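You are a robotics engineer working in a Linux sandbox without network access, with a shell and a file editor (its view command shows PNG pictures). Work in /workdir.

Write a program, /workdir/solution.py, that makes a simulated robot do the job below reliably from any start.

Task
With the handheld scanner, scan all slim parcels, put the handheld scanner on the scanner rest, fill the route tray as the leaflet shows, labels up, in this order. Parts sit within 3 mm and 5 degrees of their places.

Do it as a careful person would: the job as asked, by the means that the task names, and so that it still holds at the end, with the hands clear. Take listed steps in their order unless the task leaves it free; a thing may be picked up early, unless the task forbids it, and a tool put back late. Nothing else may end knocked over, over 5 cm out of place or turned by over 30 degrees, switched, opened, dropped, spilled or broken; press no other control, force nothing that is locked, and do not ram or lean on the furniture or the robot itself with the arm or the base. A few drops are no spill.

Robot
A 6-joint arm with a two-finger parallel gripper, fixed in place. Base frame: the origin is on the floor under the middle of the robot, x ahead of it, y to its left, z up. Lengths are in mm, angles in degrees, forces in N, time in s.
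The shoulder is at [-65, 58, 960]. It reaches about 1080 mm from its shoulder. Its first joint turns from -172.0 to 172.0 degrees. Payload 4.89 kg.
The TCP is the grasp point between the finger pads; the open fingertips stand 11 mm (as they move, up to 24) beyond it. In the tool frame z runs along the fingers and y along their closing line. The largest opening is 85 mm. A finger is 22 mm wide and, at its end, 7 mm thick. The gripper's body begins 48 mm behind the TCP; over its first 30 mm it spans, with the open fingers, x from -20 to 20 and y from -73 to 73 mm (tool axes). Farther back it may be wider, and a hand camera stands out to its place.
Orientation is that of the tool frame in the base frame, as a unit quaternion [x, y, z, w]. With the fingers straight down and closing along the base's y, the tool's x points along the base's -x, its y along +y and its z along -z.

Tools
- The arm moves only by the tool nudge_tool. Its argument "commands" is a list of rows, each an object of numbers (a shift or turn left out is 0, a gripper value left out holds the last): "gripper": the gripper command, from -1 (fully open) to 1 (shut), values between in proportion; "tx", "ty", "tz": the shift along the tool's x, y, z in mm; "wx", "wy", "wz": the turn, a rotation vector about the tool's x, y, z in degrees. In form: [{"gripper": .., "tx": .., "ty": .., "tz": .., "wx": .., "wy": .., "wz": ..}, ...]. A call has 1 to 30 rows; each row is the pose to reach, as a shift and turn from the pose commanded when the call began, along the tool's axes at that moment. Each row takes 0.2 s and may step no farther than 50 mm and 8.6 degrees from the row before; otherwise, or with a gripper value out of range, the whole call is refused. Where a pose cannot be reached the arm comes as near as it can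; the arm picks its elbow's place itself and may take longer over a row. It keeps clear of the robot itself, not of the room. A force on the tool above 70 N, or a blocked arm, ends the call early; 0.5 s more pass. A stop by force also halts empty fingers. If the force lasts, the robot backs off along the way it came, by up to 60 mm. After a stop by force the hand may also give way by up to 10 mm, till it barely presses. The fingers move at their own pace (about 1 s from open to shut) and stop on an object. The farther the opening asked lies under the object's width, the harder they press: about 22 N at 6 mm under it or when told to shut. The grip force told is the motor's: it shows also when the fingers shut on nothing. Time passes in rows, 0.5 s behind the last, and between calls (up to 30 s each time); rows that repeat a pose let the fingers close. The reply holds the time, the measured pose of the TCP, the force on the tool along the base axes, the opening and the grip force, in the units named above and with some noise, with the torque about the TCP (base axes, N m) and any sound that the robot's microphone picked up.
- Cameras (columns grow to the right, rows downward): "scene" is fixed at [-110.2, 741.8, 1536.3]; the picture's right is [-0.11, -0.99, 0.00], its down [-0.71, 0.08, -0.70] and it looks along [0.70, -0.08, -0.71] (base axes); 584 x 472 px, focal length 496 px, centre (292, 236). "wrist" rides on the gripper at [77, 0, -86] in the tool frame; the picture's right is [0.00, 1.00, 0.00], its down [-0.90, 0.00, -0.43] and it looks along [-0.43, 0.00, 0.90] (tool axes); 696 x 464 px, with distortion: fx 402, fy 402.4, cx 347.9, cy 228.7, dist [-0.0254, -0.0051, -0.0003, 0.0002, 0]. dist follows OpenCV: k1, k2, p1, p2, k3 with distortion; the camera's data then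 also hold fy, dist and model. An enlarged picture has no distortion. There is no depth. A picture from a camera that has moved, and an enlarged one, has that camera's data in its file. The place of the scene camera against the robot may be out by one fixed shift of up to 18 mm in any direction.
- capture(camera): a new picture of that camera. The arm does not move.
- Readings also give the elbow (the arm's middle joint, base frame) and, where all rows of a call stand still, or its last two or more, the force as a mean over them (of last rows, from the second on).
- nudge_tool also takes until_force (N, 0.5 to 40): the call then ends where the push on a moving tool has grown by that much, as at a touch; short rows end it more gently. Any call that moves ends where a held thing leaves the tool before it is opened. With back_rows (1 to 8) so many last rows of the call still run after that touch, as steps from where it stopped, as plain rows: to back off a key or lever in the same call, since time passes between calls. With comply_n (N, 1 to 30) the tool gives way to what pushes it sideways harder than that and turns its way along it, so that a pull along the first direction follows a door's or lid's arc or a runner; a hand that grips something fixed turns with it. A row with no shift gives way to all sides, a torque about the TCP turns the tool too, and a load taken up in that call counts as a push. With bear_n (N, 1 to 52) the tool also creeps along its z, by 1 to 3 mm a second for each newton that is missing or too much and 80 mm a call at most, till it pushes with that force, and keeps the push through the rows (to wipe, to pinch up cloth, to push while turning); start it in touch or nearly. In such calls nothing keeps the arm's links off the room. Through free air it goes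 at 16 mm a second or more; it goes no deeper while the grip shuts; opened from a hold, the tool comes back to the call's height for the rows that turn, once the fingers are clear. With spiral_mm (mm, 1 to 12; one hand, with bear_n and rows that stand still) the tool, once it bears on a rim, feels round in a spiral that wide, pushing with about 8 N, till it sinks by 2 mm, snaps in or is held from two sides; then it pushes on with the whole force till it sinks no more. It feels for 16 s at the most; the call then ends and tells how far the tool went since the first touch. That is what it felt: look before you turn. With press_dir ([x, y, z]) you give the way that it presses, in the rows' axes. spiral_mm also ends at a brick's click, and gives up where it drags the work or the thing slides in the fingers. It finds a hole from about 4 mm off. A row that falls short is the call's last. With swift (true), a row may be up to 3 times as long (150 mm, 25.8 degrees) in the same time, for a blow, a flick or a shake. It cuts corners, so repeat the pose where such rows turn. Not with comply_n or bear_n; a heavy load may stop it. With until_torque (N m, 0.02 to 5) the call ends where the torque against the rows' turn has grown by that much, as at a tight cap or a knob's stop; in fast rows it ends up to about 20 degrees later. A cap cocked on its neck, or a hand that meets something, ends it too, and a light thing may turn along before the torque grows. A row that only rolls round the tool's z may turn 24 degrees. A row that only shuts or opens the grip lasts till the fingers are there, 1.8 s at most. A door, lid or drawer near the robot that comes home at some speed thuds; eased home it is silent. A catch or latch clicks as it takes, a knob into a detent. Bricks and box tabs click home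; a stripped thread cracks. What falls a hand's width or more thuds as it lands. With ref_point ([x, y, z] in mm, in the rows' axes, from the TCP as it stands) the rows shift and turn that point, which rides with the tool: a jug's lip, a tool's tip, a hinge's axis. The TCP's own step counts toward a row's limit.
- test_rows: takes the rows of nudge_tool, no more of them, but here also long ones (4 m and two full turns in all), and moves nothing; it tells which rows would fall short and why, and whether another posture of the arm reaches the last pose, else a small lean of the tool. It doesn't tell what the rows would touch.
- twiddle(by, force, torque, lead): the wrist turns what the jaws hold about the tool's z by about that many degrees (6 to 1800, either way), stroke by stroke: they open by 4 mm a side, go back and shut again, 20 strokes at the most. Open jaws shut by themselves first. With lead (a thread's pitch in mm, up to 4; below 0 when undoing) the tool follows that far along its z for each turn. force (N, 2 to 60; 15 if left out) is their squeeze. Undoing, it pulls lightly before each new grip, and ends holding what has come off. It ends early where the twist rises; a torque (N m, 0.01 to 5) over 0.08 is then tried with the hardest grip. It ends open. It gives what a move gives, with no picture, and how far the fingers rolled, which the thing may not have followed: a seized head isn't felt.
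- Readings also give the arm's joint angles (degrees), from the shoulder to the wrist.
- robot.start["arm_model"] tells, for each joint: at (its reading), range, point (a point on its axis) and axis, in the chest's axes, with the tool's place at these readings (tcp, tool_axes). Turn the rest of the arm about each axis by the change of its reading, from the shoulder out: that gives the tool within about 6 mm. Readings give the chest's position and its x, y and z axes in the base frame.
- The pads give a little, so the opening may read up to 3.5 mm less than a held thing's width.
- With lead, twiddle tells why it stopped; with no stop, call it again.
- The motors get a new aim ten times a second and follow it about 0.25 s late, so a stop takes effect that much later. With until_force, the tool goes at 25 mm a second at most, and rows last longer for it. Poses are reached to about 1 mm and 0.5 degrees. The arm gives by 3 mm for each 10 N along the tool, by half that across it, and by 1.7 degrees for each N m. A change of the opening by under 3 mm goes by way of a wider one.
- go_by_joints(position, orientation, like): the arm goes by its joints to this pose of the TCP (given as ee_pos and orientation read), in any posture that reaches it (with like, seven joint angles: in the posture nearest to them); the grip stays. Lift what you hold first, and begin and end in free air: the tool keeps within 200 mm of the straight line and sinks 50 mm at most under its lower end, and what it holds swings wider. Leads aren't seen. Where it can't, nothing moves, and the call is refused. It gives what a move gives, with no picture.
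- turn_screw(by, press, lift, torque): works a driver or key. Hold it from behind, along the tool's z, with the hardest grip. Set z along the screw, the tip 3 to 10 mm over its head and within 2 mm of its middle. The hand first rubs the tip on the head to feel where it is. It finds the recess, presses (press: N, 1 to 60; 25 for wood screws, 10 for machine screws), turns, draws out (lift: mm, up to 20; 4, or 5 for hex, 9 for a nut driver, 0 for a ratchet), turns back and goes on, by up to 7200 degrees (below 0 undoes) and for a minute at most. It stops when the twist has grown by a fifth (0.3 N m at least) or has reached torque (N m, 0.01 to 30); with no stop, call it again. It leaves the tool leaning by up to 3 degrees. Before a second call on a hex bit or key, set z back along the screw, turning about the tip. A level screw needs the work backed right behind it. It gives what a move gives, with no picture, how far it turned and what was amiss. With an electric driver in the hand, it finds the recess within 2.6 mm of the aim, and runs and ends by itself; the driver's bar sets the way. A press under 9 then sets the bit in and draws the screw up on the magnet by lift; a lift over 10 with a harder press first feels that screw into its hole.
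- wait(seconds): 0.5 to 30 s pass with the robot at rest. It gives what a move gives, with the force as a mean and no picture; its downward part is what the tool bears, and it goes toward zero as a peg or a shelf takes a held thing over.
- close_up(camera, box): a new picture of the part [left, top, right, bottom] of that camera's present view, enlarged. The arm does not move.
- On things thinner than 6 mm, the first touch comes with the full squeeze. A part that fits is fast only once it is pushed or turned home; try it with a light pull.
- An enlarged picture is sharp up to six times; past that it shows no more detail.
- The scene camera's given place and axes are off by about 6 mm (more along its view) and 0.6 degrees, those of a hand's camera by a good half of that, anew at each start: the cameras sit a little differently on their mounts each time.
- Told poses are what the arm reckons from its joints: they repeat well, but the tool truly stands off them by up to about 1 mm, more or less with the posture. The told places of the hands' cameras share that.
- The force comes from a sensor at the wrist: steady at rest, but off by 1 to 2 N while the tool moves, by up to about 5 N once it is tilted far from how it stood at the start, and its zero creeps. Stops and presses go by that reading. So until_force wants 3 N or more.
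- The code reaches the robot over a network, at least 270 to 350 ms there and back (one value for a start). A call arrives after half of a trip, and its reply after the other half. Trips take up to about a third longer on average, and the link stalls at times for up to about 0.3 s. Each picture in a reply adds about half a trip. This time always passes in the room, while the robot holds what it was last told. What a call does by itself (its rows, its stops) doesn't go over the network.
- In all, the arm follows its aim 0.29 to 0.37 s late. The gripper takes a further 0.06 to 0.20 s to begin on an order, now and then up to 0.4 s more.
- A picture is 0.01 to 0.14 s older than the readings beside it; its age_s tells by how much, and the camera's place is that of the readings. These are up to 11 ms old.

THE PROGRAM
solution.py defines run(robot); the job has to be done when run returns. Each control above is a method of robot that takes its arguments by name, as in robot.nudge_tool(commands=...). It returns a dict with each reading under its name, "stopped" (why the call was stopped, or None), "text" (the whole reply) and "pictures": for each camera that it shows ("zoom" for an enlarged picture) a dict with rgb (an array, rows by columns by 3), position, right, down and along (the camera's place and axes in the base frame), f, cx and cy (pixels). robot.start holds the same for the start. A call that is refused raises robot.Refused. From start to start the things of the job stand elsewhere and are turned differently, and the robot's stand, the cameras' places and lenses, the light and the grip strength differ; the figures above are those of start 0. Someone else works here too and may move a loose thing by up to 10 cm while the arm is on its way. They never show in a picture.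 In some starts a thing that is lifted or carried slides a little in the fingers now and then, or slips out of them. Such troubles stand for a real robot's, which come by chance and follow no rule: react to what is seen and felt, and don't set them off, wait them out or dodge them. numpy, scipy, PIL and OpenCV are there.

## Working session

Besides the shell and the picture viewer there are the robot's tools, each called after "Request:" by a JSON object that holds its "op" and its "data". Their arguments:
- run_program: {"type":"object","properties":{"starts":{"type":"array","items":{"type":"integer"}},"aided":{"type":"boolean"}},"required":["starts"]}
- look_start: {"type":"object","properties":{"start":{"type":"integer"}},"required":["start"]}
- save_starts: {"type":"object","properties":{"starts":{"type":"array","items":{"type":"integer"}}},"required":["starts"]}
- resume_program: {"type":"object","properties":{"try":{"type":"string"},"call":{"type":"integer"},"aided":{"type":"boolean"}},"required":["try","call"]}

Start 0 reads:
clock: 0.0
ee_pos: [156.6, 526.3, 1054.3]
orientation: [0.001, 1.0, 0.001, -0.002]
wrist_force: [0.0, 0.0, 0.0]
wrist_torque: [0.0, 0.0, 0.0]
width: 85.2
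finger_force: 0.1
joint angles: [65.0, 4.9, 0.0, 97.9, 102.8, 89.8, 65.1]
elbow: [68.9, 35.9, 1383.0]
chest position: [-0.1, 0.1, 960.0]
chest axes: [[1.0, 0.0, 0.0], [0.0, 1.0, 0.0], [0.0, 0.0, 1.0]]
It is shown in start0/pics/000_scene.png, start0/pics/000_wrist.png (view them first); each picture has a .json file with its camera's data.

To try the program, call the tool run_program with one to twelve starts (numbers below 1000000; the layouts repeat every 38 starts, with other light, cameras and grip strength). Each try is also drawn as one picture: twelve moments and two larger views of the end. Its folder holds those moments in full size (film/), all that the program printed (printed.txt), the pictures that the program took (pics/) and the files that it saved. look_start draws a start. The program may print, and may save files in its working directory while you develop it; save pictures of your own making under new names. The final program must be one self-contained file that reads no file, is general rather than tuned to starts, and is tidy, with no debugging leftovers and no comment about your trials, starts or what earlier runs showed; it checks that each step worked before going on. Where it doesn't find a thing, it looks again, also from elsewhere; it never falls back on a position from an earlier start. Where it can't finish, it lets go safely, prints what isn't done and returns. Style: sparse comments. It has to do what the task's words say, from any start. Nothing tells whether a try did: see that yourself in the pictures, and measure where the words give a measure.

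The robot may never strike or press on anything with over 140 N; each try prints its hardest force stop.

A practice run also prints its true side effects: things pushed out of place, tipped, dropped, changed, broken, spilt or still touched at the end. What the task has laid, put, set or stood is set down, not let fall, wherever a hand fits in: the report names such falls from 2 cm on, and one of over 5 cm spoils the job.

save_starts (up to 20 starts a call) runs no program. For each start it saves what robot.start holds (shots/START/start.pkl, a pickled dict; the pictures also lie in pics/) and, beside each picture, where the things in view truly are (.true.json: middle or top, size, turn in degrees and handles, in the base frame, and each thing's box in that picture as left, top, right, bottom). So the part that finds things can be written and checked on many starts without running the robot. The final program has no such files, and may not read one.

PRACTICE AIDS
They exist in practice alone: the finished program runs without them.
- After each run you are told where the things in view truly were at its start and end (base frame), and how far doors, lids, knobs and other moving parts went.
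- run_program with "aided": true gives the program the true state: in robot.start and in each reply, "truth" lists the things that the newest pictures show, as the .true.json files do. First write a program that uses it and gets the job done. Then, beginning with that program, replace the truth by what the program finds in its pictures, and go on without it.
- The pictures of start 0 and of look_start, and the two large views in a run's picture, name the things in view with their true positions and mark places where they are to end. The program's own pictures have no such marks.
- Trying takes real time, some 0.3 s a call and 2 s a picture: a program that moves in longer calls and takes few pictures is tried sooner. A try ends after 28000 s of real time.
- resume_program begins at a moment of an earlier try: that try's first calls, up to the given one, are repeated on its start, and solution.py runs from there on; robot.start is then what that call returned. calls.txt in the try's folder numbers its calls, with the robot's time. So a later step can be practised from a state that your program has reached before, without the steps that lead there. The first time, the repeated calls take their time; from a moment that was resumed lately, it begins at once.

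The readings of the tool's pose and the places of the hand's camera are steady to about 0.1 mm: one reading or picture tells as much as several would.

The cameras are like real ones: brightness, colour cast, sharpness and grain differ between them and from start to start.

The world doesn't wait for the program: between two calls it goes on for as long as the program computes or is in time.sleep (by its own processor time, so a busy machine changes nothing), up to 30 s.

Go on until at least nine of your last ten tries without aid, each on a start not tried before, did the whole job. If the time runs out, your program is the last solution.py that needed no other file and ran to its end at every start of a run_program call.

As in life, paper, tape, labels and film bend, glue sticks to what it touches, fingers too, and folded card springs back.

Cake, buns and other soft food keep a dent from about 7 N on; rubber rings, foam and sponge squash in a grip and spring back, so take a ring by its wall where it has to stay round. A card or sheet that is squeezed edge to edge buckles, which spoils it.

```bash
cd /workdir; ls -laR . | head -50; cat start0/pics/*.json; nproc; free -g; python3 -c "import cv2, scipy, numpy; print(cv2.__version__, scipy.__version__, numpy.__version__)"; pip list 2>/dev/null
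```

```text
.:
total 16
drwxr-xr-x  4 agent agent 4096 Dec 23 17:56 .
drwxr-xr-x 22 root  root  4096 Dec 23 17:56 ..
drwxr-xr-x  2 agent agent 4096 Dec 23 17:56 pics
drwxr-xr-x  3 agent agent 4096 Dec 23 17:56 start0

./pics:
total 8
drwxr-xr-x 2 agent agent 4096 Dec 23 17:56 .
drwxr-xr-x 4 agent agent 4096 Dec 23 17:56 ..

./start0:
total 12
drwxr-xr-x 3 agent agent 4096 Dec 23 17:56 .
drwxr-xr-x 4 agent agent 4096 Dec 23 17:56 ..
drwxr-xr-x 2 agent agent 4096 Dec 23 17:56 pics

./start0/pics:
total 836
drwxr-xr-x 2 agent agent   4096 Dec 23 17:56 .
drwxr-xr-x 3 agent agent   4096 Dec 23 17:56 ..
-rw-r--r-- 1 agent agent    196 Jan  1  1970 000_scene.json
-rw-r--r-- 1 agent agent 440766 Jan  1  1970 000_scene.png
-rw-r--r-- 1 agent agent    272 Jan  1  1970 000_wrist.json
-rw-r--r-- 1 agent agent 397301 Jan  1  1970 000_wrist.png
{"position": [-110.2, 741.8, 1536.3], "right": [-0.1094, -0.994, 0.0], "down": [-0.7062, 0.0777, -0.7038], "along": [0.6995, -0.077, -0.7104], "f": 495.9, "cx": 292.0, "cy": 236.0, "age_s": 0.065}{"position": [79.5, 526.3, 1141.3], "right": [0.0016, 1.0, -0.0001], "down": [0.904, -0.0014, 0.4277], "along": [0.4277, -0.0008, -0.904], "f": 402.0, "cx": 347.9, "cy": 228.7, "fy": 402.4, "dist": [-0.0254, -0.0051, -0.0003, 0.0002, 0], "model": "radial", "age_s": 0.088}2
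               total        used        free      shared  buff/cache   available
Mem:               3           0           3           0           0           3
Swap:              0           0           0
4.12.0 1.16.1 2.3.5
```

View /workdir/start0/pics/000_scene.png

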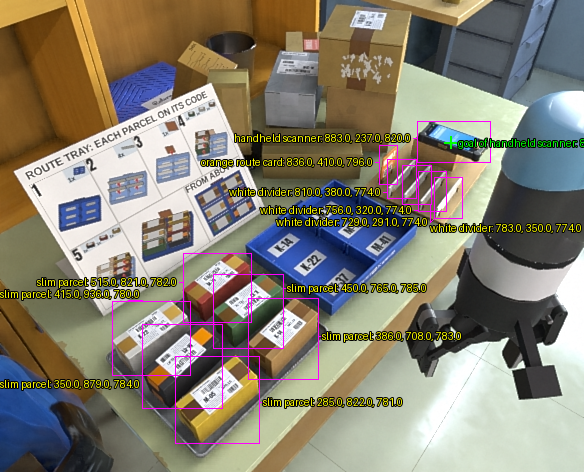

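View /workdir/start0/pics/000_wrist.png

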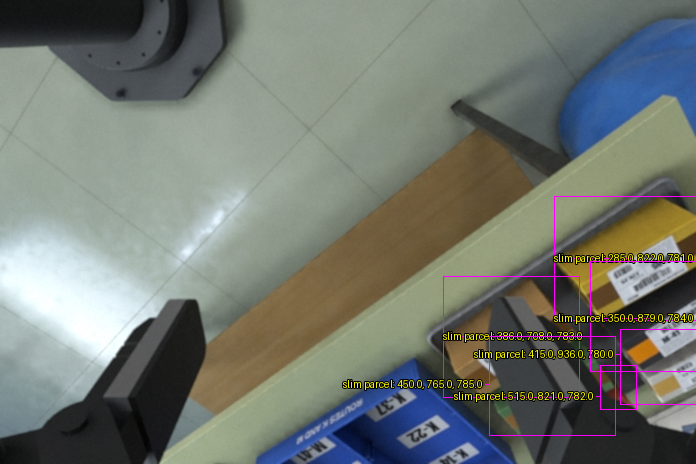

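Request:
{"op": "save_starts", "data": {"starts": [0,1,2,3,4,5,6,7,8,9,10,11,12,13,14,15,16,17,18,19]}}

```text
shots/0: start.pkl, pics/000_scene.true.json, pics/000_wrist.true.json
shots/1: start.pkl, pics/000_scene.true.json, pics/000_wrist.true.json
shots/2: start.pkl, pics/000_scene.true.json, pics/000_wrist.true.json
shots/3: start.pkl, pics/000_scene.true.json, pics/000_wrist.true.json
shots/4: start.pkl, pics/000_scene.true.json, pics/000_wrist.true.json
shots/5: start.pkl, pics/000_scene.true.json, pics/000_wrist.true.json
shots/6: start.pkl, pics/000_scene.true.json, pics/000_wrist.true.json
shots/7: start.pkl, pics/000_scene.true.json, pics/000_wrist.true.json
shots/8: start.pkl, pics/000_scene.true.json, pics/000_wrist.true.json
shots/9: start.pkl, pics/000_scene.true.json, pics/000_wrist.true.json
shots/10: start.pkl, pics/000_scene.true.json, pics/000_wrist.true.json
shots/11: start.pkl, pics/000_scene.true.json, pics/000_wrist.true.json
shots/12: start.pkl, pics/000_scene.true.json, pics/000_wrist.true.json
shots/13: start.pkl, pics/000_scene.true.json, pics/000_wrist.true.json
shots/14: start.pkl, pics/000_scene.true.json, pics/000_wrist.true.json
shots/15: start.pkl, pics/000_scene.true.json, pics/000_wrist.true.json
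shots/16: start.pkl, pics/000_scene.true.json, pics/000_wrist.true.json
shots/17: start.pkl, pics/000_scene.true.json, pics/000_wrist.true.json
shots/18: start.pkl, pics/000_scene.true.json, pics/000_wrist.true.json
shots/19: start.pkl, pics/000_scene.true.json, pics/000_wrist.true.json
```

```bash
cd /workdir; cat > solution.py <<'EOF'
import numpy as np
from PIL import Image
def run(robot):
    print({k:v for k,v in robot.start.items() if k!='pictures'})
    for i,b in enumerate([[0,80,260,320],[10,150,130,250],[100,90,230,200],[50,210,170,310],[130,170,270,280],[360,100,510,230],[230,180,420,330],[100,240,330,460]]):
        r=robot.close_up(camera='scene',box=b)
        print(r['text'])
        print({k:(v if k!='rgb' else v.shape) for k,v in r['pictures']['zoom'].items()})
    print([m for m in dir(robot)])
EOF
```

```text
(no output)
```

Request:
{"op": "run_program", "data": {"starts": [0], "aided": true}}

```text
start 0: the program ran to its end; ended at 3 s after 8 calls; force stops 0; side effects: none; picture: runs/002_start0/film.png
truly, at the start (base frame, mm): handheld scanner middle [883.0, 237.0, 820.0], turned -42.0 degrees; scanner rest top [883.0, 237.0, 810.0], turned -42.0 degrees; slim parcel middle [386.0, 708.0, 783.0], turned -46.0 degrees; slim parcel middle [415.0, 936.0, 780.0], turned -51.0 degrees; slim parcel middle [450.0, 765.0, 785.0], turned 129.0 degrees; slim parcel middle [285.0, 822.0, 781.0], turned -52.0 degrees; slim parcel middle [515.0, 821.0, 782.0], turned -47.0 degrees; slim parcel middle [350.0, 879.0, 784.0], turned 134.0 degrees; white divider middle [729.0, 291.0, 774.0], turned -42.0 degrees; white divider middle [756.0, 320.0, 774.0], turned -42.0 degrees; white divider middle [783.0, 350.0, 774.0],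 turned -42.0 degrees; white divider middle [810.0, 380.0, 774.0], turned -42.0 degrees; orange route card middle [836.0, 410.0, 796.0], turned -42.0 degrees
truly, at the end (base frame, mm): handheld scanner middle [883.0, 237.0, 820.0], turned -42.0 degrees; scanner rest top [883.0, 237.0, 810.0], turned -42.0 degrees; slim parcel middle [386.0, 708.0, 783.0], turned -46.0 degrees; slim parcel middle [415.0, 936.0, 780.0], turned -51.0 degrees; slim parcel middle [450.0, 765.0, 785.0], turned 129.0 degrees; slim parcel middle [285.0, 822.0, 781.0], turned -52.0 degrees; slim parcel middle [515.0, 821.0, 782.0], turned -47.0 degrees; slim parcel middle [350.0, 879.0, 784.0], turned 134.0 degrees; white divider middle [729.0, 291.0, 774.0], turned -42.0 degrees; white divider middle [756.0, 320.0, 774.0], turned -42.0 degrees; white divider middle [783.0, 350.0, 774.0], turned -42.0 degrees; white divider middle [810.0, 380.0, 774.0], turned -42.0 degrees; orange route card middle [836.0, 410.0, 796.0], turned -42.0 degrees
, 1536.3]), 'right': array([-0.1094, -0.994 ,  0.    ]), 'down': array([-0.7062,  0.0777, -0.7038]), 'along': array([ 0.6995, -0.077 , -0.7104]), 'f': 2340.5, 'cx': 1339.8, 'cy': 405.9, 'age_s': 0.066, 'rgb': (472, 584, 3)}
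4.29 times; it has an f, cx and cy of its own
{'position': array([-110.2,  741.8, 1536.3]), 'right': array([-0.1094, -0.994 ,  0.    ]), 'down': array([-0.7062,  0.0777, -0.7038]), 'along': array([ 0.6995, -0.077 , -0.7104]), 'f': 2127.7, 'cx': 836.9, 'cy': 626.5, 'age_s': 0.096, 'rgb': (472, 584, 3)}
4.72 times; it has an f, cx and cy of its own
{'position': array([-110.2,  741.8, 1536.3]), 'right': array([-0.1094, -0.994 ,  0.    ]), 'down': array([-0.7062,  0.0777, -0.7038]), 'along': array([ 0.6995, -0.077 , -0.7104]), 'f': 2340.5, 'cx': 1151.0, 'cy': 122.7, 'age_s': 0.094, 'rgb': (472, 584, 3)}
4.17 times; it has an f, cx and cy of its own
{'position': array([-110.2,  741.8, 1536.3]), 'right': array([-0.1094, -0.994 ,  0.    ]), 'down': array([-0.7062,  0.0777, -0.7038]), 'along': array([ 0.6995, -0.077 , -0.7104]), 'f': 2068.5, 'cx': 675.8, 'cy': 281.9, 'age_s': 0.091, 'rgb': (472, 584, 3)}
3.63 times; it has an f, cx and cy of its own
{'position': array([-110.2,  741.8, 1536.3]), 'right': array([-0.1094, -0.994 ,  0.    ]), 'down': array([-0.7062,  0.0777, -0.7038]), 'along': array([ 0.6995, -0.077 , -0.7104]), 'f': 1800.4, 'cx': -227.2, 'cy': 493.8, 'age_s': 0.088, 'rgb': (472, 584, 3)}
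3.07 times; it has an f, cx and cy of its own
{'position': array([-110.2,  741.8, 1536.3]), 'right': array([-0.1094, -0.994 ,  0.    ]), 'down': array([-0.7062,  0.0777, -0.7038]), 'along': array([ 0.6995, -0.077 , -0.7104]), 'f': 1524.1, 'cx': 190.6, 'cy': 177.6, 'age_s': 0.086, 'rgb': (472, 584, 3)}
2.15 times; it has an f, cx and cy of its own
{'position': array([-110.2,  741.8, 1536.3]), 'right': array([-0.1094, -0.994 ,  0.    ]), 'down': array([-0.7062,  0.0777, -0.7038]), 'along': array([ 0.6995, -0.077 , -0.7104]), 'f': 1063.9, 'cx': 457.2, 'cy': -8.6, 'age_s': 0.083, 'rgb': (472, 584, 3)}
['Refused', '__class__', '__delattr__', '__dict__', '__dir__', '__doc__', '__eq__', '__firstlineno__', '__format__', '__ge__', '__getattr__', '__getattribute__', '__getstate__', '__gt__', '__hash__', '__init__', '__init_subclass__', '__le__', '__lt__', '__module__', '__ne__', '__new__', '__reduce__', '__reduce_ex__', '__repr__', '__setattr__', '__sizeof__', '__static_attributes__', '__str__', '__subclasshook__', '__weakref__', '_answer', '_n', 'start']
```

```bash
cd /workdir; ls -R runs | head -60; head -c 5000 runs/002_start0/printed.txt; cat shots/0/pics/000_scene.true.json; ls pics
```

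```text
runs:
002_start0

runs/002_start0:
calls.txt
film
film.png
pics
printed.txt
solution.py

runs/002_start0/film:
00_0s.png
01_0s.png
02_0s.png
03_0s.png
04_0s.png
05_0s.png
06_3s.png
07_3s.png
08_3s.png
09_3s.png
10_3s.png
11_3s.png

runs/002_start0/pics:
000_scene.json
000_scene.png
000_wrist.json
000_wrist.png
001_zoom.json
001_zoom.png
002_zoom.json
002_zoom.png
003_zoom.json
003_zoom.png
004_zoom.json
004_zoom.png
005_zoom.json
005_zoom.png
006_zoom.json
006_zoom.png
007_zoom.json
007_zoom.png
008_zoom.json
008_zoom.png
{'stopped': None, 'text': 'clock: 0.0\nee_pos: [156.6, 526.3, 1054.3]\norientation: [0.001, 1.0, 0.001, -0.002]\nwrist_force: [0.0, 0.0, 0.0]\nwrist_torque: [0.0, 0.0, 0.0]\nwidth: 85.2\nfinger_force: 0.1\njoint angles: [65.0, 4.9, 0.0, 97.9, 102.8, 89.8, 65.1]\nelbow: [68.9, 35.9, 1383.0]\nchest position: [-0.1, 0.1, 960.0]\nchest axes: [[1.0, 0.0, 0.0], [0.0, 1.0, 0.0], [0.0, 0.0, 1.0]]', 'clock': 0.0, 'ee_pos': [156.6, 526.3, 1054.3], 'orientation': [0.001, 1.0, 0.001, -0.002], 'wrist_force': [0.0, 0.0, 0.0], 'wrist_torque': [0.0, 0.0, 0.0], 'width': 85.2, 'finger_force': 0.1, 'joint angles': [65.0, 4.9, 0.0, 97.9, 102.8, 89.8, 65.1], 'elbow': [68.9, 35.9, 1383.0], 'chest position': [-0.1, 0.1, 960.0], 'chest axes': [[1.0, 0.0, 0.0], [0.0, 1.0, 0.0], [0.0, 0.0, 1.0]], 'truth': [{'name': 'handheld scanner', 'centre': [883.0, 237.0, 820.0], 'size': [80.0, 160.0, 21.0], 'yaw': -42.0, 'tilt': 0, 'foot_top_z': [809.0, 831.0]}, {'name': 'scanner rest', 'top': [883.0, 237.0, 810.0], 'size': [76.0, 156.0], 'yaw': -42.0}, {'name': 'slim parcel', 'centre': [386.0, 708.0, 783.0], 'size': [124.0, 54.0, 58.0], 'yaw': -46.0, 'tilt': 0, 'foot_top_z': [754.0, 812.0]}, {'name': 'slim parcel', 'centre': [415.0, 936.0, 780.0], 'size': [120.0, 52.0, 52.0], 'yaw':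 -51.0, 'tilt': 0, 'foot_top_z': [754.0, 806.0]}, {'name': 'slim parcel', 'centre': [450.0, 765.0, 785.0], 'size': [122.0, 53.0, 62.0], 'yaw': 129.0, 'tilt': 0, 'foot_top_z': [754.0, 816.0]}, {'name': 'slim parcel', 'centre': [285.0, 822.0, 781.0], 'size': [121.0, 54.0, 54.0], 'yaw': -52.0, 'tilt': 0, 'foot_top_z': [754.0, 808.0]}, {'name': 'slim parcel', 'centre': [515.0, 821.0, 782.0], 'size': [124.0, 52.0, 56.0], 'yaw': -47.0, 'tilt': 0, 'foot_top_z': [754.0, 810.0]}, {'name': 'slim parcel', 'centre': [350.0, 879.0, 784.0], 'size': [120.0, 53.0, 60.0], 'yaw': 134.0, 'tilt': 0, 'foot_top_z': [754.0, 814.0]}, {'name': 'white divider', 'centre': [729.0, 291.0, 774.0], 'size': [137.0, 4.0, 30.0], 'yaw': -42.0, 'tilt': 0, 'foot_top_z': [759.0, 789.0]}, {'name': 'white divider', 'centre': [756.0, 320.0, 774.0], 'size': [137.0, 4.0, 30.0], 'yaw': -42.0, 'tilt': 0, 'foot_top_z': [759.0, 789.0]}, {'name': 'white divider', 'centre': [783.0, 350.0, 774.0], 'size': [137.0, 4.0, 30.0], 'yaw': -42.0, 'tilt': 0, 'foot_top_z': [759.0, 789.0]}, {'name': 'white divider', 'centre': [810.0, 380.0, 774.0], 'size': [137.0, 4.0, 30.0], 'yaw': -42.0, 'tilt': 0, 'foot_top_z': [759.0, 789.0]}, {'name': 'orange route card', 'centre': [836.0, 410.0, 796.0], 'size': [70.0, 3.0, 75.0], 'yaw': -42.0, 'tilt': 0, 'foot_top_z': [759.0, 834.0]}], 'arm_model': {'at': [64.99, 4.86, 0.0, 97.94, 102.75, 89.78, 65.06], 'range': [[-170.0, 170.0], [-95.0, 112.0], [0.0, 0.0], [2.0, 164.0], [-66.0, 273.0], [-170.0, 170.0], [-175.0, 175.0]], 'point': [[60.0, 0.0, 0.0], [-65.1, 58.3, 0.0], [-65.1, 58.3, 0.0], [68.9, 35.6, 423.5], [230.5, 382.0, 336.6], [115.4, 435.7, 336.6], [157.3, 526.4, 236.5]], 'axis': [[0.0, 0.0, 1.0], [-0.9062, 0.4228, 0.0], [0.0, 0.0, 0.0], [-0.9062, 0.4228, 0.0], [0.9062, -0.4228, 0.0], [-0.4228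, -0.9062, 0.0009], [-0.0039, 0.0009, -1.0]], 'slides': [False, False, False, False, False, False, False], 'tcp': [156.7, 526.5, 94.5], 'tool_axes': [[-1.0, 0.0012, 0.0039], [0.0012, 1.0, 0.0009], [-0.0039, 0.0009, -1.0]]}}
1.97 times; it has an f, cx and cy of its own
{'position': array([-110.2,  741.8, 1536.3]), 'right': array([-0.1094, -0.994 ,  0.    ]), 'down': array([-0.7062,  0.0777, -0.7038]), 'along': array([ 0.6995, -0.077 , -0.7104]), 'f': 975.2, 'cx': 574.3, 'cy': 306.8, 'age_s': 0.068, 'rgb': (472, 584, 3)}
4.72 times; it has an f, cx and cy of its own
{'position': array([-110.2,  741.8, 1536.3]), 'right': array([-0.1094, -0.994 ,  0.    ]), 'down': array([-0.7062,  0.0777, -0.7038]), 'along': array([ 0.6995, -0.077 , -0.7104]), 'f': 2340.5, 'cx': 1339.8, 'cy': 405.9, 'age_s': 0.066, 'rgb': (472, 584, 3)}
4.29 times; it has an f, cx and cy of its own
{'position': array([-110.2,  741.8, 1536.3]), 'right': array([-0.1094, -0.994 ,  0.    ]), 'down': array([-0.7062,  0.0777, -0.7038]), 'along': array([ 0.6995, -0.077 , -0.7104]), 'f': 2127.7, 'cx': 836.9, 'cy': 626.5, 'age_s': 0.096, 'rgb': (472, 584, 3)}
4.72 times; it has an f, cx and cy of its own
{'position': array([-110.2,  741.8, 1536.3]), 'right': array([-0.1094, -0.994 ,  0.    ]), 'down': array([-0.7062,  0.0777, -0.7038]), 'along': array([ 0.6995, -0.077 , -0.7104]), 'f': 2340.5, 'cx': 1151.0, 'cy': 122.7, 'age_s': 0.094, 'rgb': (472, 584, 3)}
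4.17 times; it has an f, cx and cy of its own
{'position': array([-110.2,  741.8, 1536.3]), 'right': array([-0.1094, -0.994 ,  0.    ]), 'down': array([-0.7062,  0.0777, -0.7038]), 'along': array([ 0.6995, -0.077 , -0.7104]), 'f': 2068.5, 'cx': 675.8, 'cy': 281.9, 'age_s': 0.091, 'rgb': (472, 584, 3)}
3.63 times; it has an f, cx and cy of its own
{'position': array([-110.2,  741.8, 1536.3]), 'right': array([-0.1094, -0.994 ,  0.    ]), 'down': array([-0.7062,  0.0777, -0.7038]), 'alon{"time_s": 0.0, "things": [{"name": "handheld scanner", "centre": [883.0, 237.0, 820.0], "size": [80.0, 160.0, 21.0], "yaw": -42.0, "tilt": 0, "foot_top_z": [809.0, 831.0], "box": [417, 121, 490, 162]}, {"name": "scanner rest", "top": [883.0, 237.0, 810.0], "size": [76.0, 156.0], "yaw": -42.0}, {"name": "slim parcel", "centre": [386.0, 708.0, 783.0], "size": [124.0, 54.0, 58.0], "yaw": -46.0, "tilt": 0, "foot_top_z": [754.0, 812.0], "box": [248, 298, 318, 379]}, {"name": "slim parcel", "centre": [415.0, 936.0, 780.0], "size": [120.0, 52.0, 52.0], "yaw": -51.0, "tilt": 0, "foot_top_z": [754.0, 806.0], "box": [112, 301, 190, 375]}, {"name": "slim parcel", "centre": [450.0, 765.0, 785.0], "size": [122.0, 53.0, 62.0], "yaw": 129.0, "tilt": 0, "foot_top_z": [754.0, 816.0], "box": [213, 274, 283, 348]}, {"name": "slim parcel", "centre": [285.0, 822.0, 781.0], "size": [121.0, 54.0, 54.0], "yaw": -52.0, "tilt": 0, "foot_top_z": [754.0, 808.0], "box": [175, 356, 259, 443]}, {"name": "slim parcel", "centre": [515.0, 821.0, 782.0], "size": [124.0, 52.0, 56.0], "yaw": -47.0, "tilt": 0, "foot_top_z": [754.0, 810.0], "box": [183, 253, 251, 322]}, {"name": "slim parcel", "centre": [350.0, 879.0, 784.0], "size": [120.0, 53.0, 60.0], "yaw": 134.0, "tilt": 0, "foot_top_z": [754.0, 814.0], "box": [142, 324, 222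, 408]}, {"name": "white divider", "centre": [729.0, 291.0, 774.0], "size": [137.0, 4.0, 30.0], "yaw": -42.0, "tilt": 0, "foot_top_z": [759.0, 789.0], "box": [434, 177, 462, 218]}, {"name": "white divider", "centre": [756.0, 320.0, 774.0], "size": [137.0, 4.0, 30.0], "yaw": -42.0, "tilt": 0, "foot_top_z": [759.0, 789.0], "box": [418, 171, 446, 211]}, {"name": "white divider", "centre": [783.0, 350.0, 774.0], "size": [137.0, 4.0, 30.0], "yaw": -42.0, "tilt": 0, "foot_top_z": [759.0, 789.0], "box": [402, 165, 431, 204]}, {"name": "white divider", "centre": [810.0, 380.0, 774.0], "size": [137.0, 4.0, 30.0], "yaw": -42.0, "tilt": 0, "foot_top_z": [759.0, 789.0], "box": [387, 159, 416, 198]}, {"name": "orange route card", "centre": [836.0, 410.0, 796.0], "size": [70.0, 3.0, 75.0], "yaw": -42.0, "tilt": 0, "foot_top_z": [759.0, 834.0], "box": [379, 145, 397, 184]}]}
```

View /workdir/runs/002_start0/film.png

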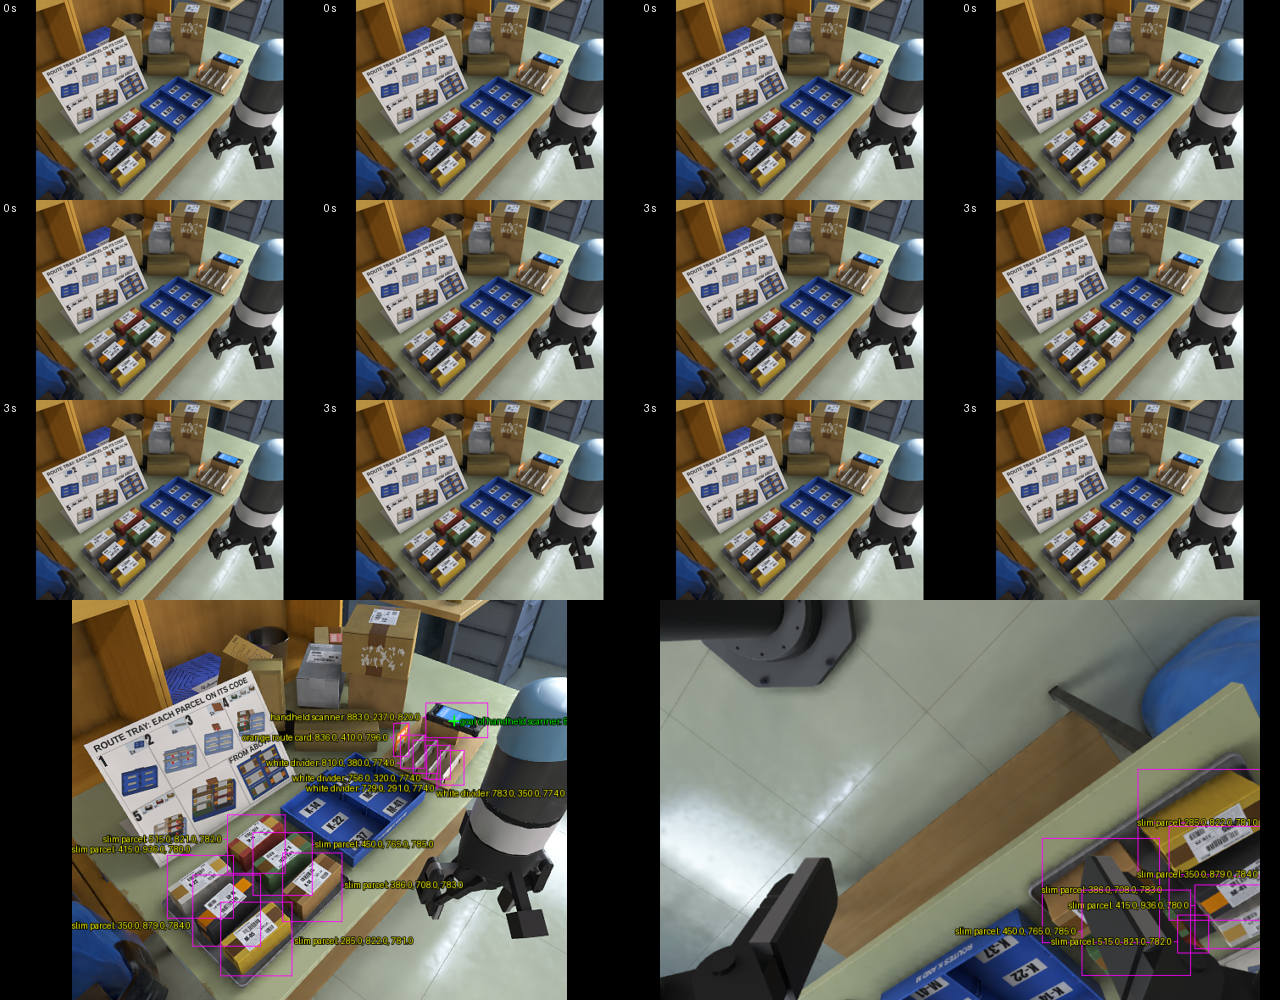

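```bash
cd /workdir; mkdir -p tmp; cat > mont.py <<'EOF'
import sys, cv2, numpy as np
def mont(files, out, cols=2, scale=1.0):
    ims=[cv2.imread(f) if isinstance(f,str) else f for f in files]
    ims=[cv2.resize(i,None,fx=scale,fy=scale,interpolation=cv2.INTER_CUBIC if scale>1 else cv2.INTER_AREA) for i in ims]
    h=max(i.shape[0] for i in ims); w=max(i.shape[1] for i in ims)
    rows=(len(ims)+cols-1)//cols
    M=np.zeros((rows*h,cols*w,3),np.uint8)
    for k,i in enumerate(ims):
        if i.ndim==2: i=cv2.cvtColor(i,cv2.COLOR_GRAY2BGR)
        M[k//cols*h:k//cols*h+i.shape[0],k%cols*w:k%cols*w+i.shape[1]]=i
    cv2.imwrite(out,M)
if __name__=='__main__':
    mont(sys.argv[4:],sys.argv[1],int(sys.argv[2]),float(sys.argv[3]))
EOF
python3 mont.py tmp/a.png 2 1.3 runs/002_start0/pics/00[2-5]_zoom.png; python3 mont.py tmp/b.png 2 1.3 runs/002_start0/pics/00[1678]_zoom.png
```

```text
(no output)
```

View /workdir/tmp/a.png

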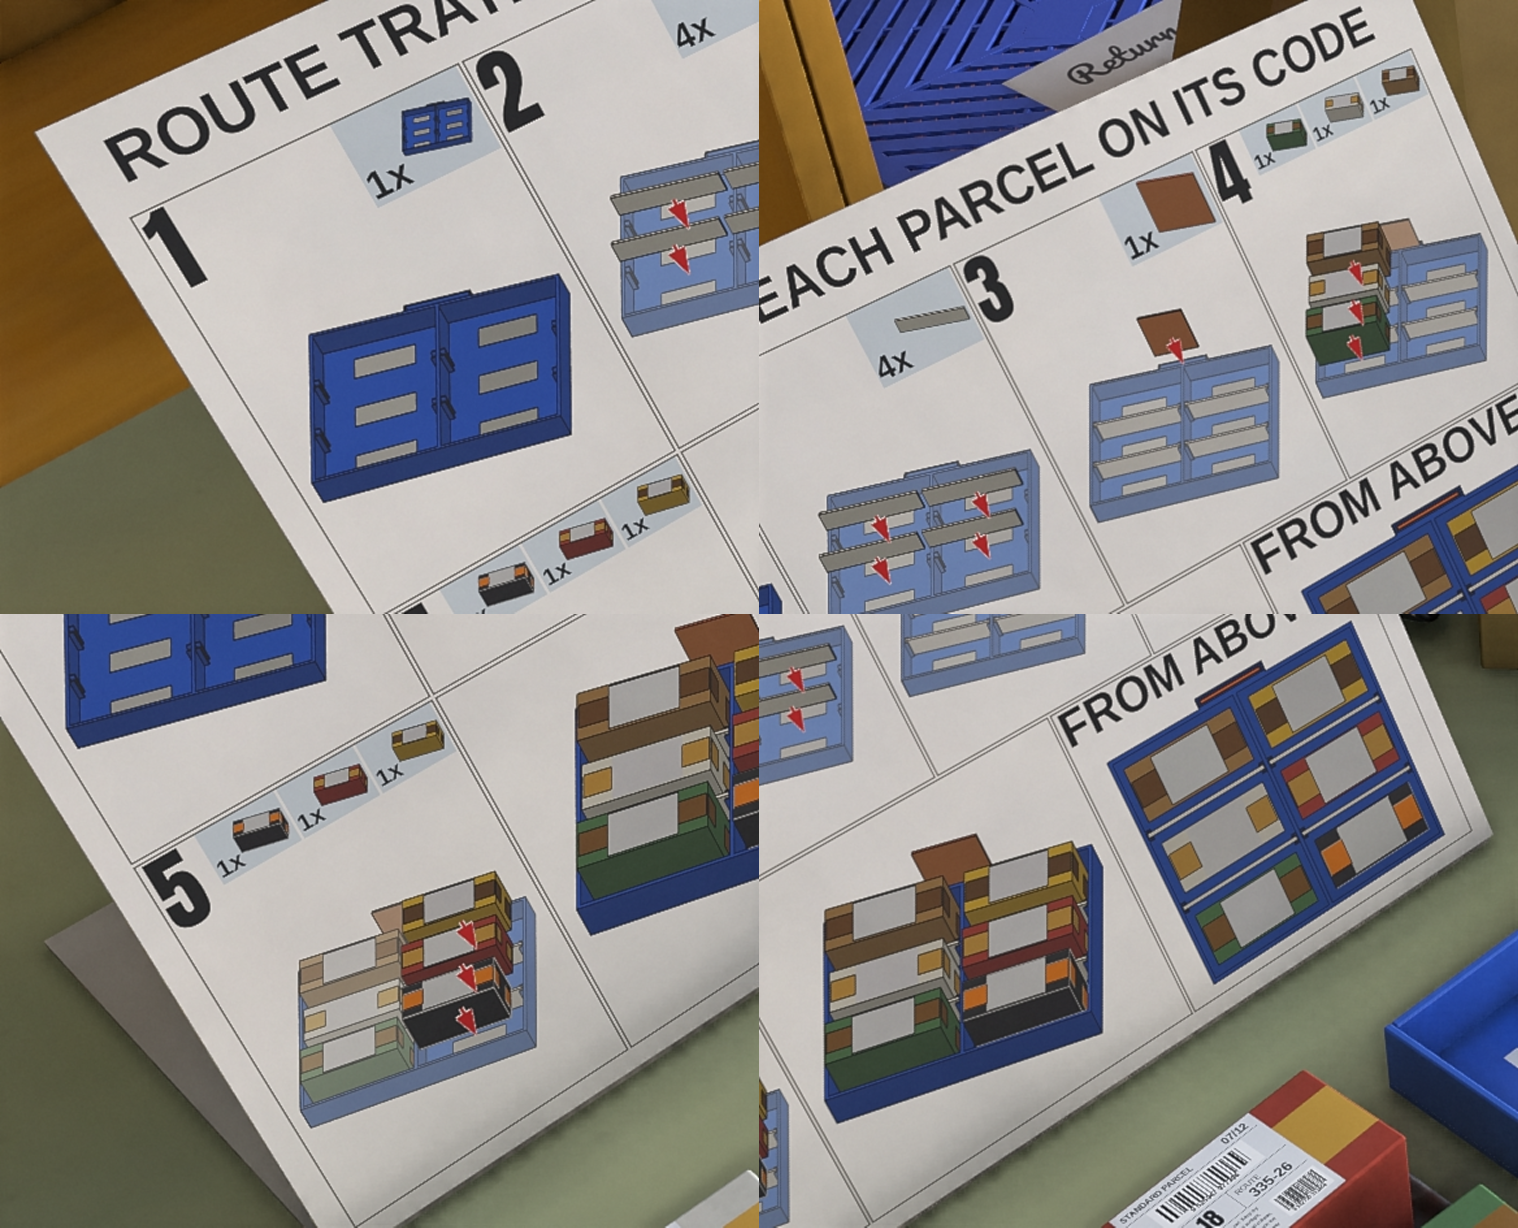

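View /workdir/tmp/b.png

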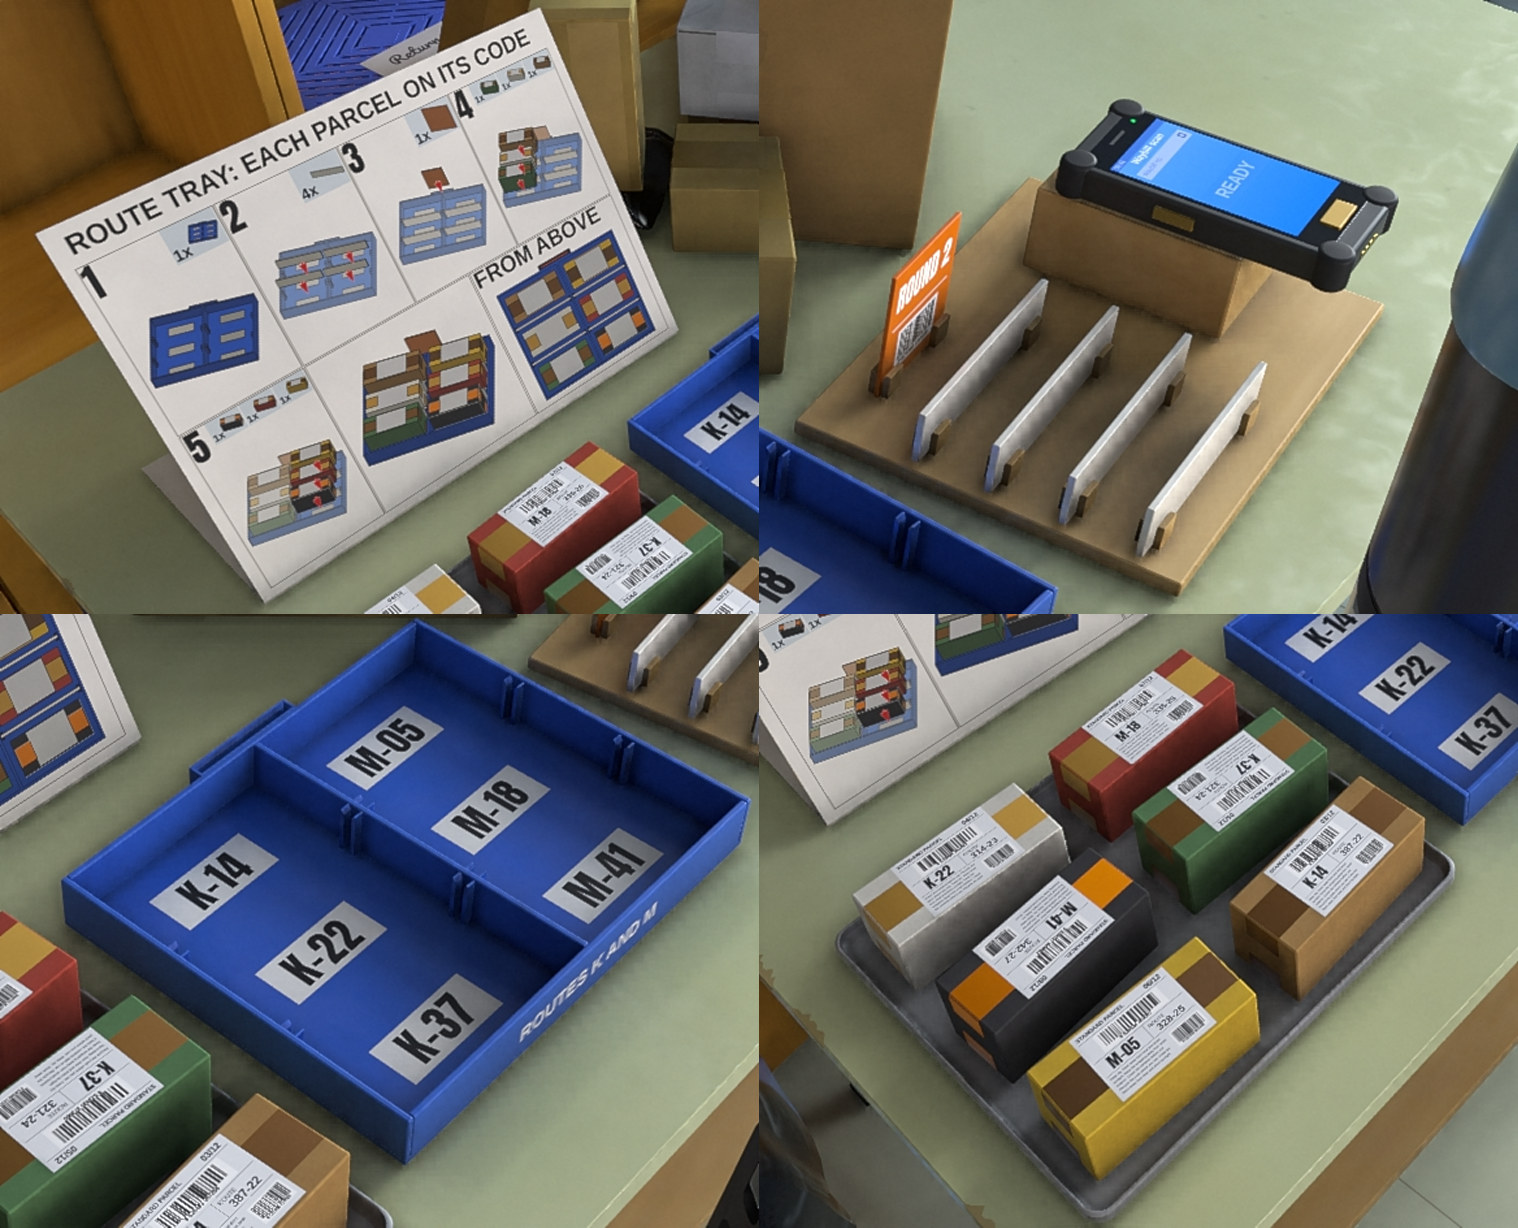

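```bash
cd /workdir; python3 mont.py tmp/a.png 3 1.0 shots/{1,2,3,4,5,6,7,8,9}/pics/000_scene.png; python3 mont.py tmp/b.png 3 1.0 shots/{10,11,12,13,14,15,16,17,18}/pics/000_scene.png
python3 - <<'EOF'
import pickle, json, numpy as np
for s in range(20):
    d=pickle.load(open(f'shots/{s}/start.pkl','rb'))
    t=json.load(open(f'shots/{s}/pics/000_scene.true.json'))['things']
    print(s,d['ee_pos'],d['orientation'],d['joint angles'],d['chest position'],d['width'])
    sc=d['pictures']['scene']; print('   cam',sc['position'],sc['along'],sc['f'],sc['rgb'].shape, d['pictures']['wrist']['rgb'].shape,d['pictures']['wrist']['f'], d['arm_model']['point'][:2])
    for x in t:
        print('      ',x['name'],x.get('centre',x.get('top')),x['size'],x['yaw']) if s<6 or x['name'] in('handheld scanner','orange route card') else None
EOF
```

```text
0 [156.6, 526.3, 1054.3] [0.001, 1.0, 0.001, -0.002] [65.0, 4.9, 0.0, 97.9, 102.8, 89.8, 65.1] [-0.1, 0.1, 960.0] 85.2
   cam [-110.2  741.8 1536.3] [ 0.6995 -0.077  -0.7104] 495.9 (472, 584, 3) (464, 696, 3) 402.0 [[60.0, 0.0, 0.0], [-65.1, 58.3, 0.0]]
       handheld scanner [883.0, 237.0, 820.0] [80.0, 160.0, 21.0] -42.0
       scanner rest [883.0, 237.0, 810.0] [76.0, 156.0] -42.0
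       slim parcel [386.0, 708.0, 783.0] [124.0, 54.0, 58.0] -46.0
       slim parcel [415.0, 936.0, 780.0] [120.0, 52.0, 52.0] -51.0
       slim parcel [450.0, 765.0, 785.0] [122.0, 53.0, 62.0] 129.0
       slim parcel [285.0, 822.0, 781.0] [121.0, 54.0, 54.0] -52.0
       slim parcel [515.0, 821.0, 782.0] [124.0, 52.0, 56.0] -47.0
       slim parcel [350.0, 879.0, 784.0] [120.0, 53.0, 60.0] 134.0
       white divider [729.0, 291.0, 774.0] [137.0, 4.0, 30.0] -42.0
       white divider [756.0, 320.0, 774.0] [137.0, 4.0, 30.0] -42.0
       white divider [783.0, 350.0, 774.0] [137.0, 4.0, 30.0] -42.0
       white divider [810.0, 380.0, 774.0] [137.0, 4.0, 30.0] -42.0
       orange route card [836.0, 410.0, 796.0] [70.0, 3.0, 75.0] -42.0
1 [559.5, 58.0, 1015.9] [-0.001, 1.0, 0.0, 0.0] [-8.9, 1.9, 0.0, 107.0, 108.8, 90.0, -8.9] [-0.0, 0.0, 960.0] 85.2
   cam [ -33.   686.7 1627.4] [ 0.5659 -0.1878 -0.8028] 441.1 (472, 584, 3) (464, 696, 3) 402.0 [[60.0, 0.0, 0.0], [81.2, 136.4, 0.0]]
       handheld scanner [805.0, 125.0, 820.0] [80.0, 160.0, 21.0] -50.0
       scanner rest [805.0, 125.0, 810.0] [76.0, 156.0] -50.0
       slim parcel [350.0, 602.0, 783.0] [124.0, 54.0, 58.0] -46.0
       slim parcel [379.0, 830.0, 780.0] [120.0, 52.0, 52.0] -51.0
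       slim parcel [415.0, 659.0, 785.0] [122.0, 53.0, 62.0] 129.0
       slim parcel [250.0, 716.0, 781.0] [121.0, 54.0, 54.0] -52.0
       slim parcel [479.0, 715.0, 782.0] [124.0, 52.0, 56.0] -47.0
       slim parcel [314.0, 773.0, 784.0] [120.0, 53.0, 60.0] 134.0
       white divider [660.0, 200.0, 774.0] [137.0, 4.0, 30.0] -50.0
       white divider [691.0, 225.0, 774.0] [137.0, 4.0, 30.0] -50.0
       white divider [721.0, 251.0, 774.0] [137.0, 4.0, 30.0] -50.0
       white divider [752.0, 277.0, 774.0] [137.0, 4.0, 30.0] -50.0
       orange route card [782.0, 302.0, 796.0] [70.0, 3.0, 75.0] -50.0Traceback (most recent call last):
  File "<stdin>", line 8, in <module>
KeyError: 'size'
```

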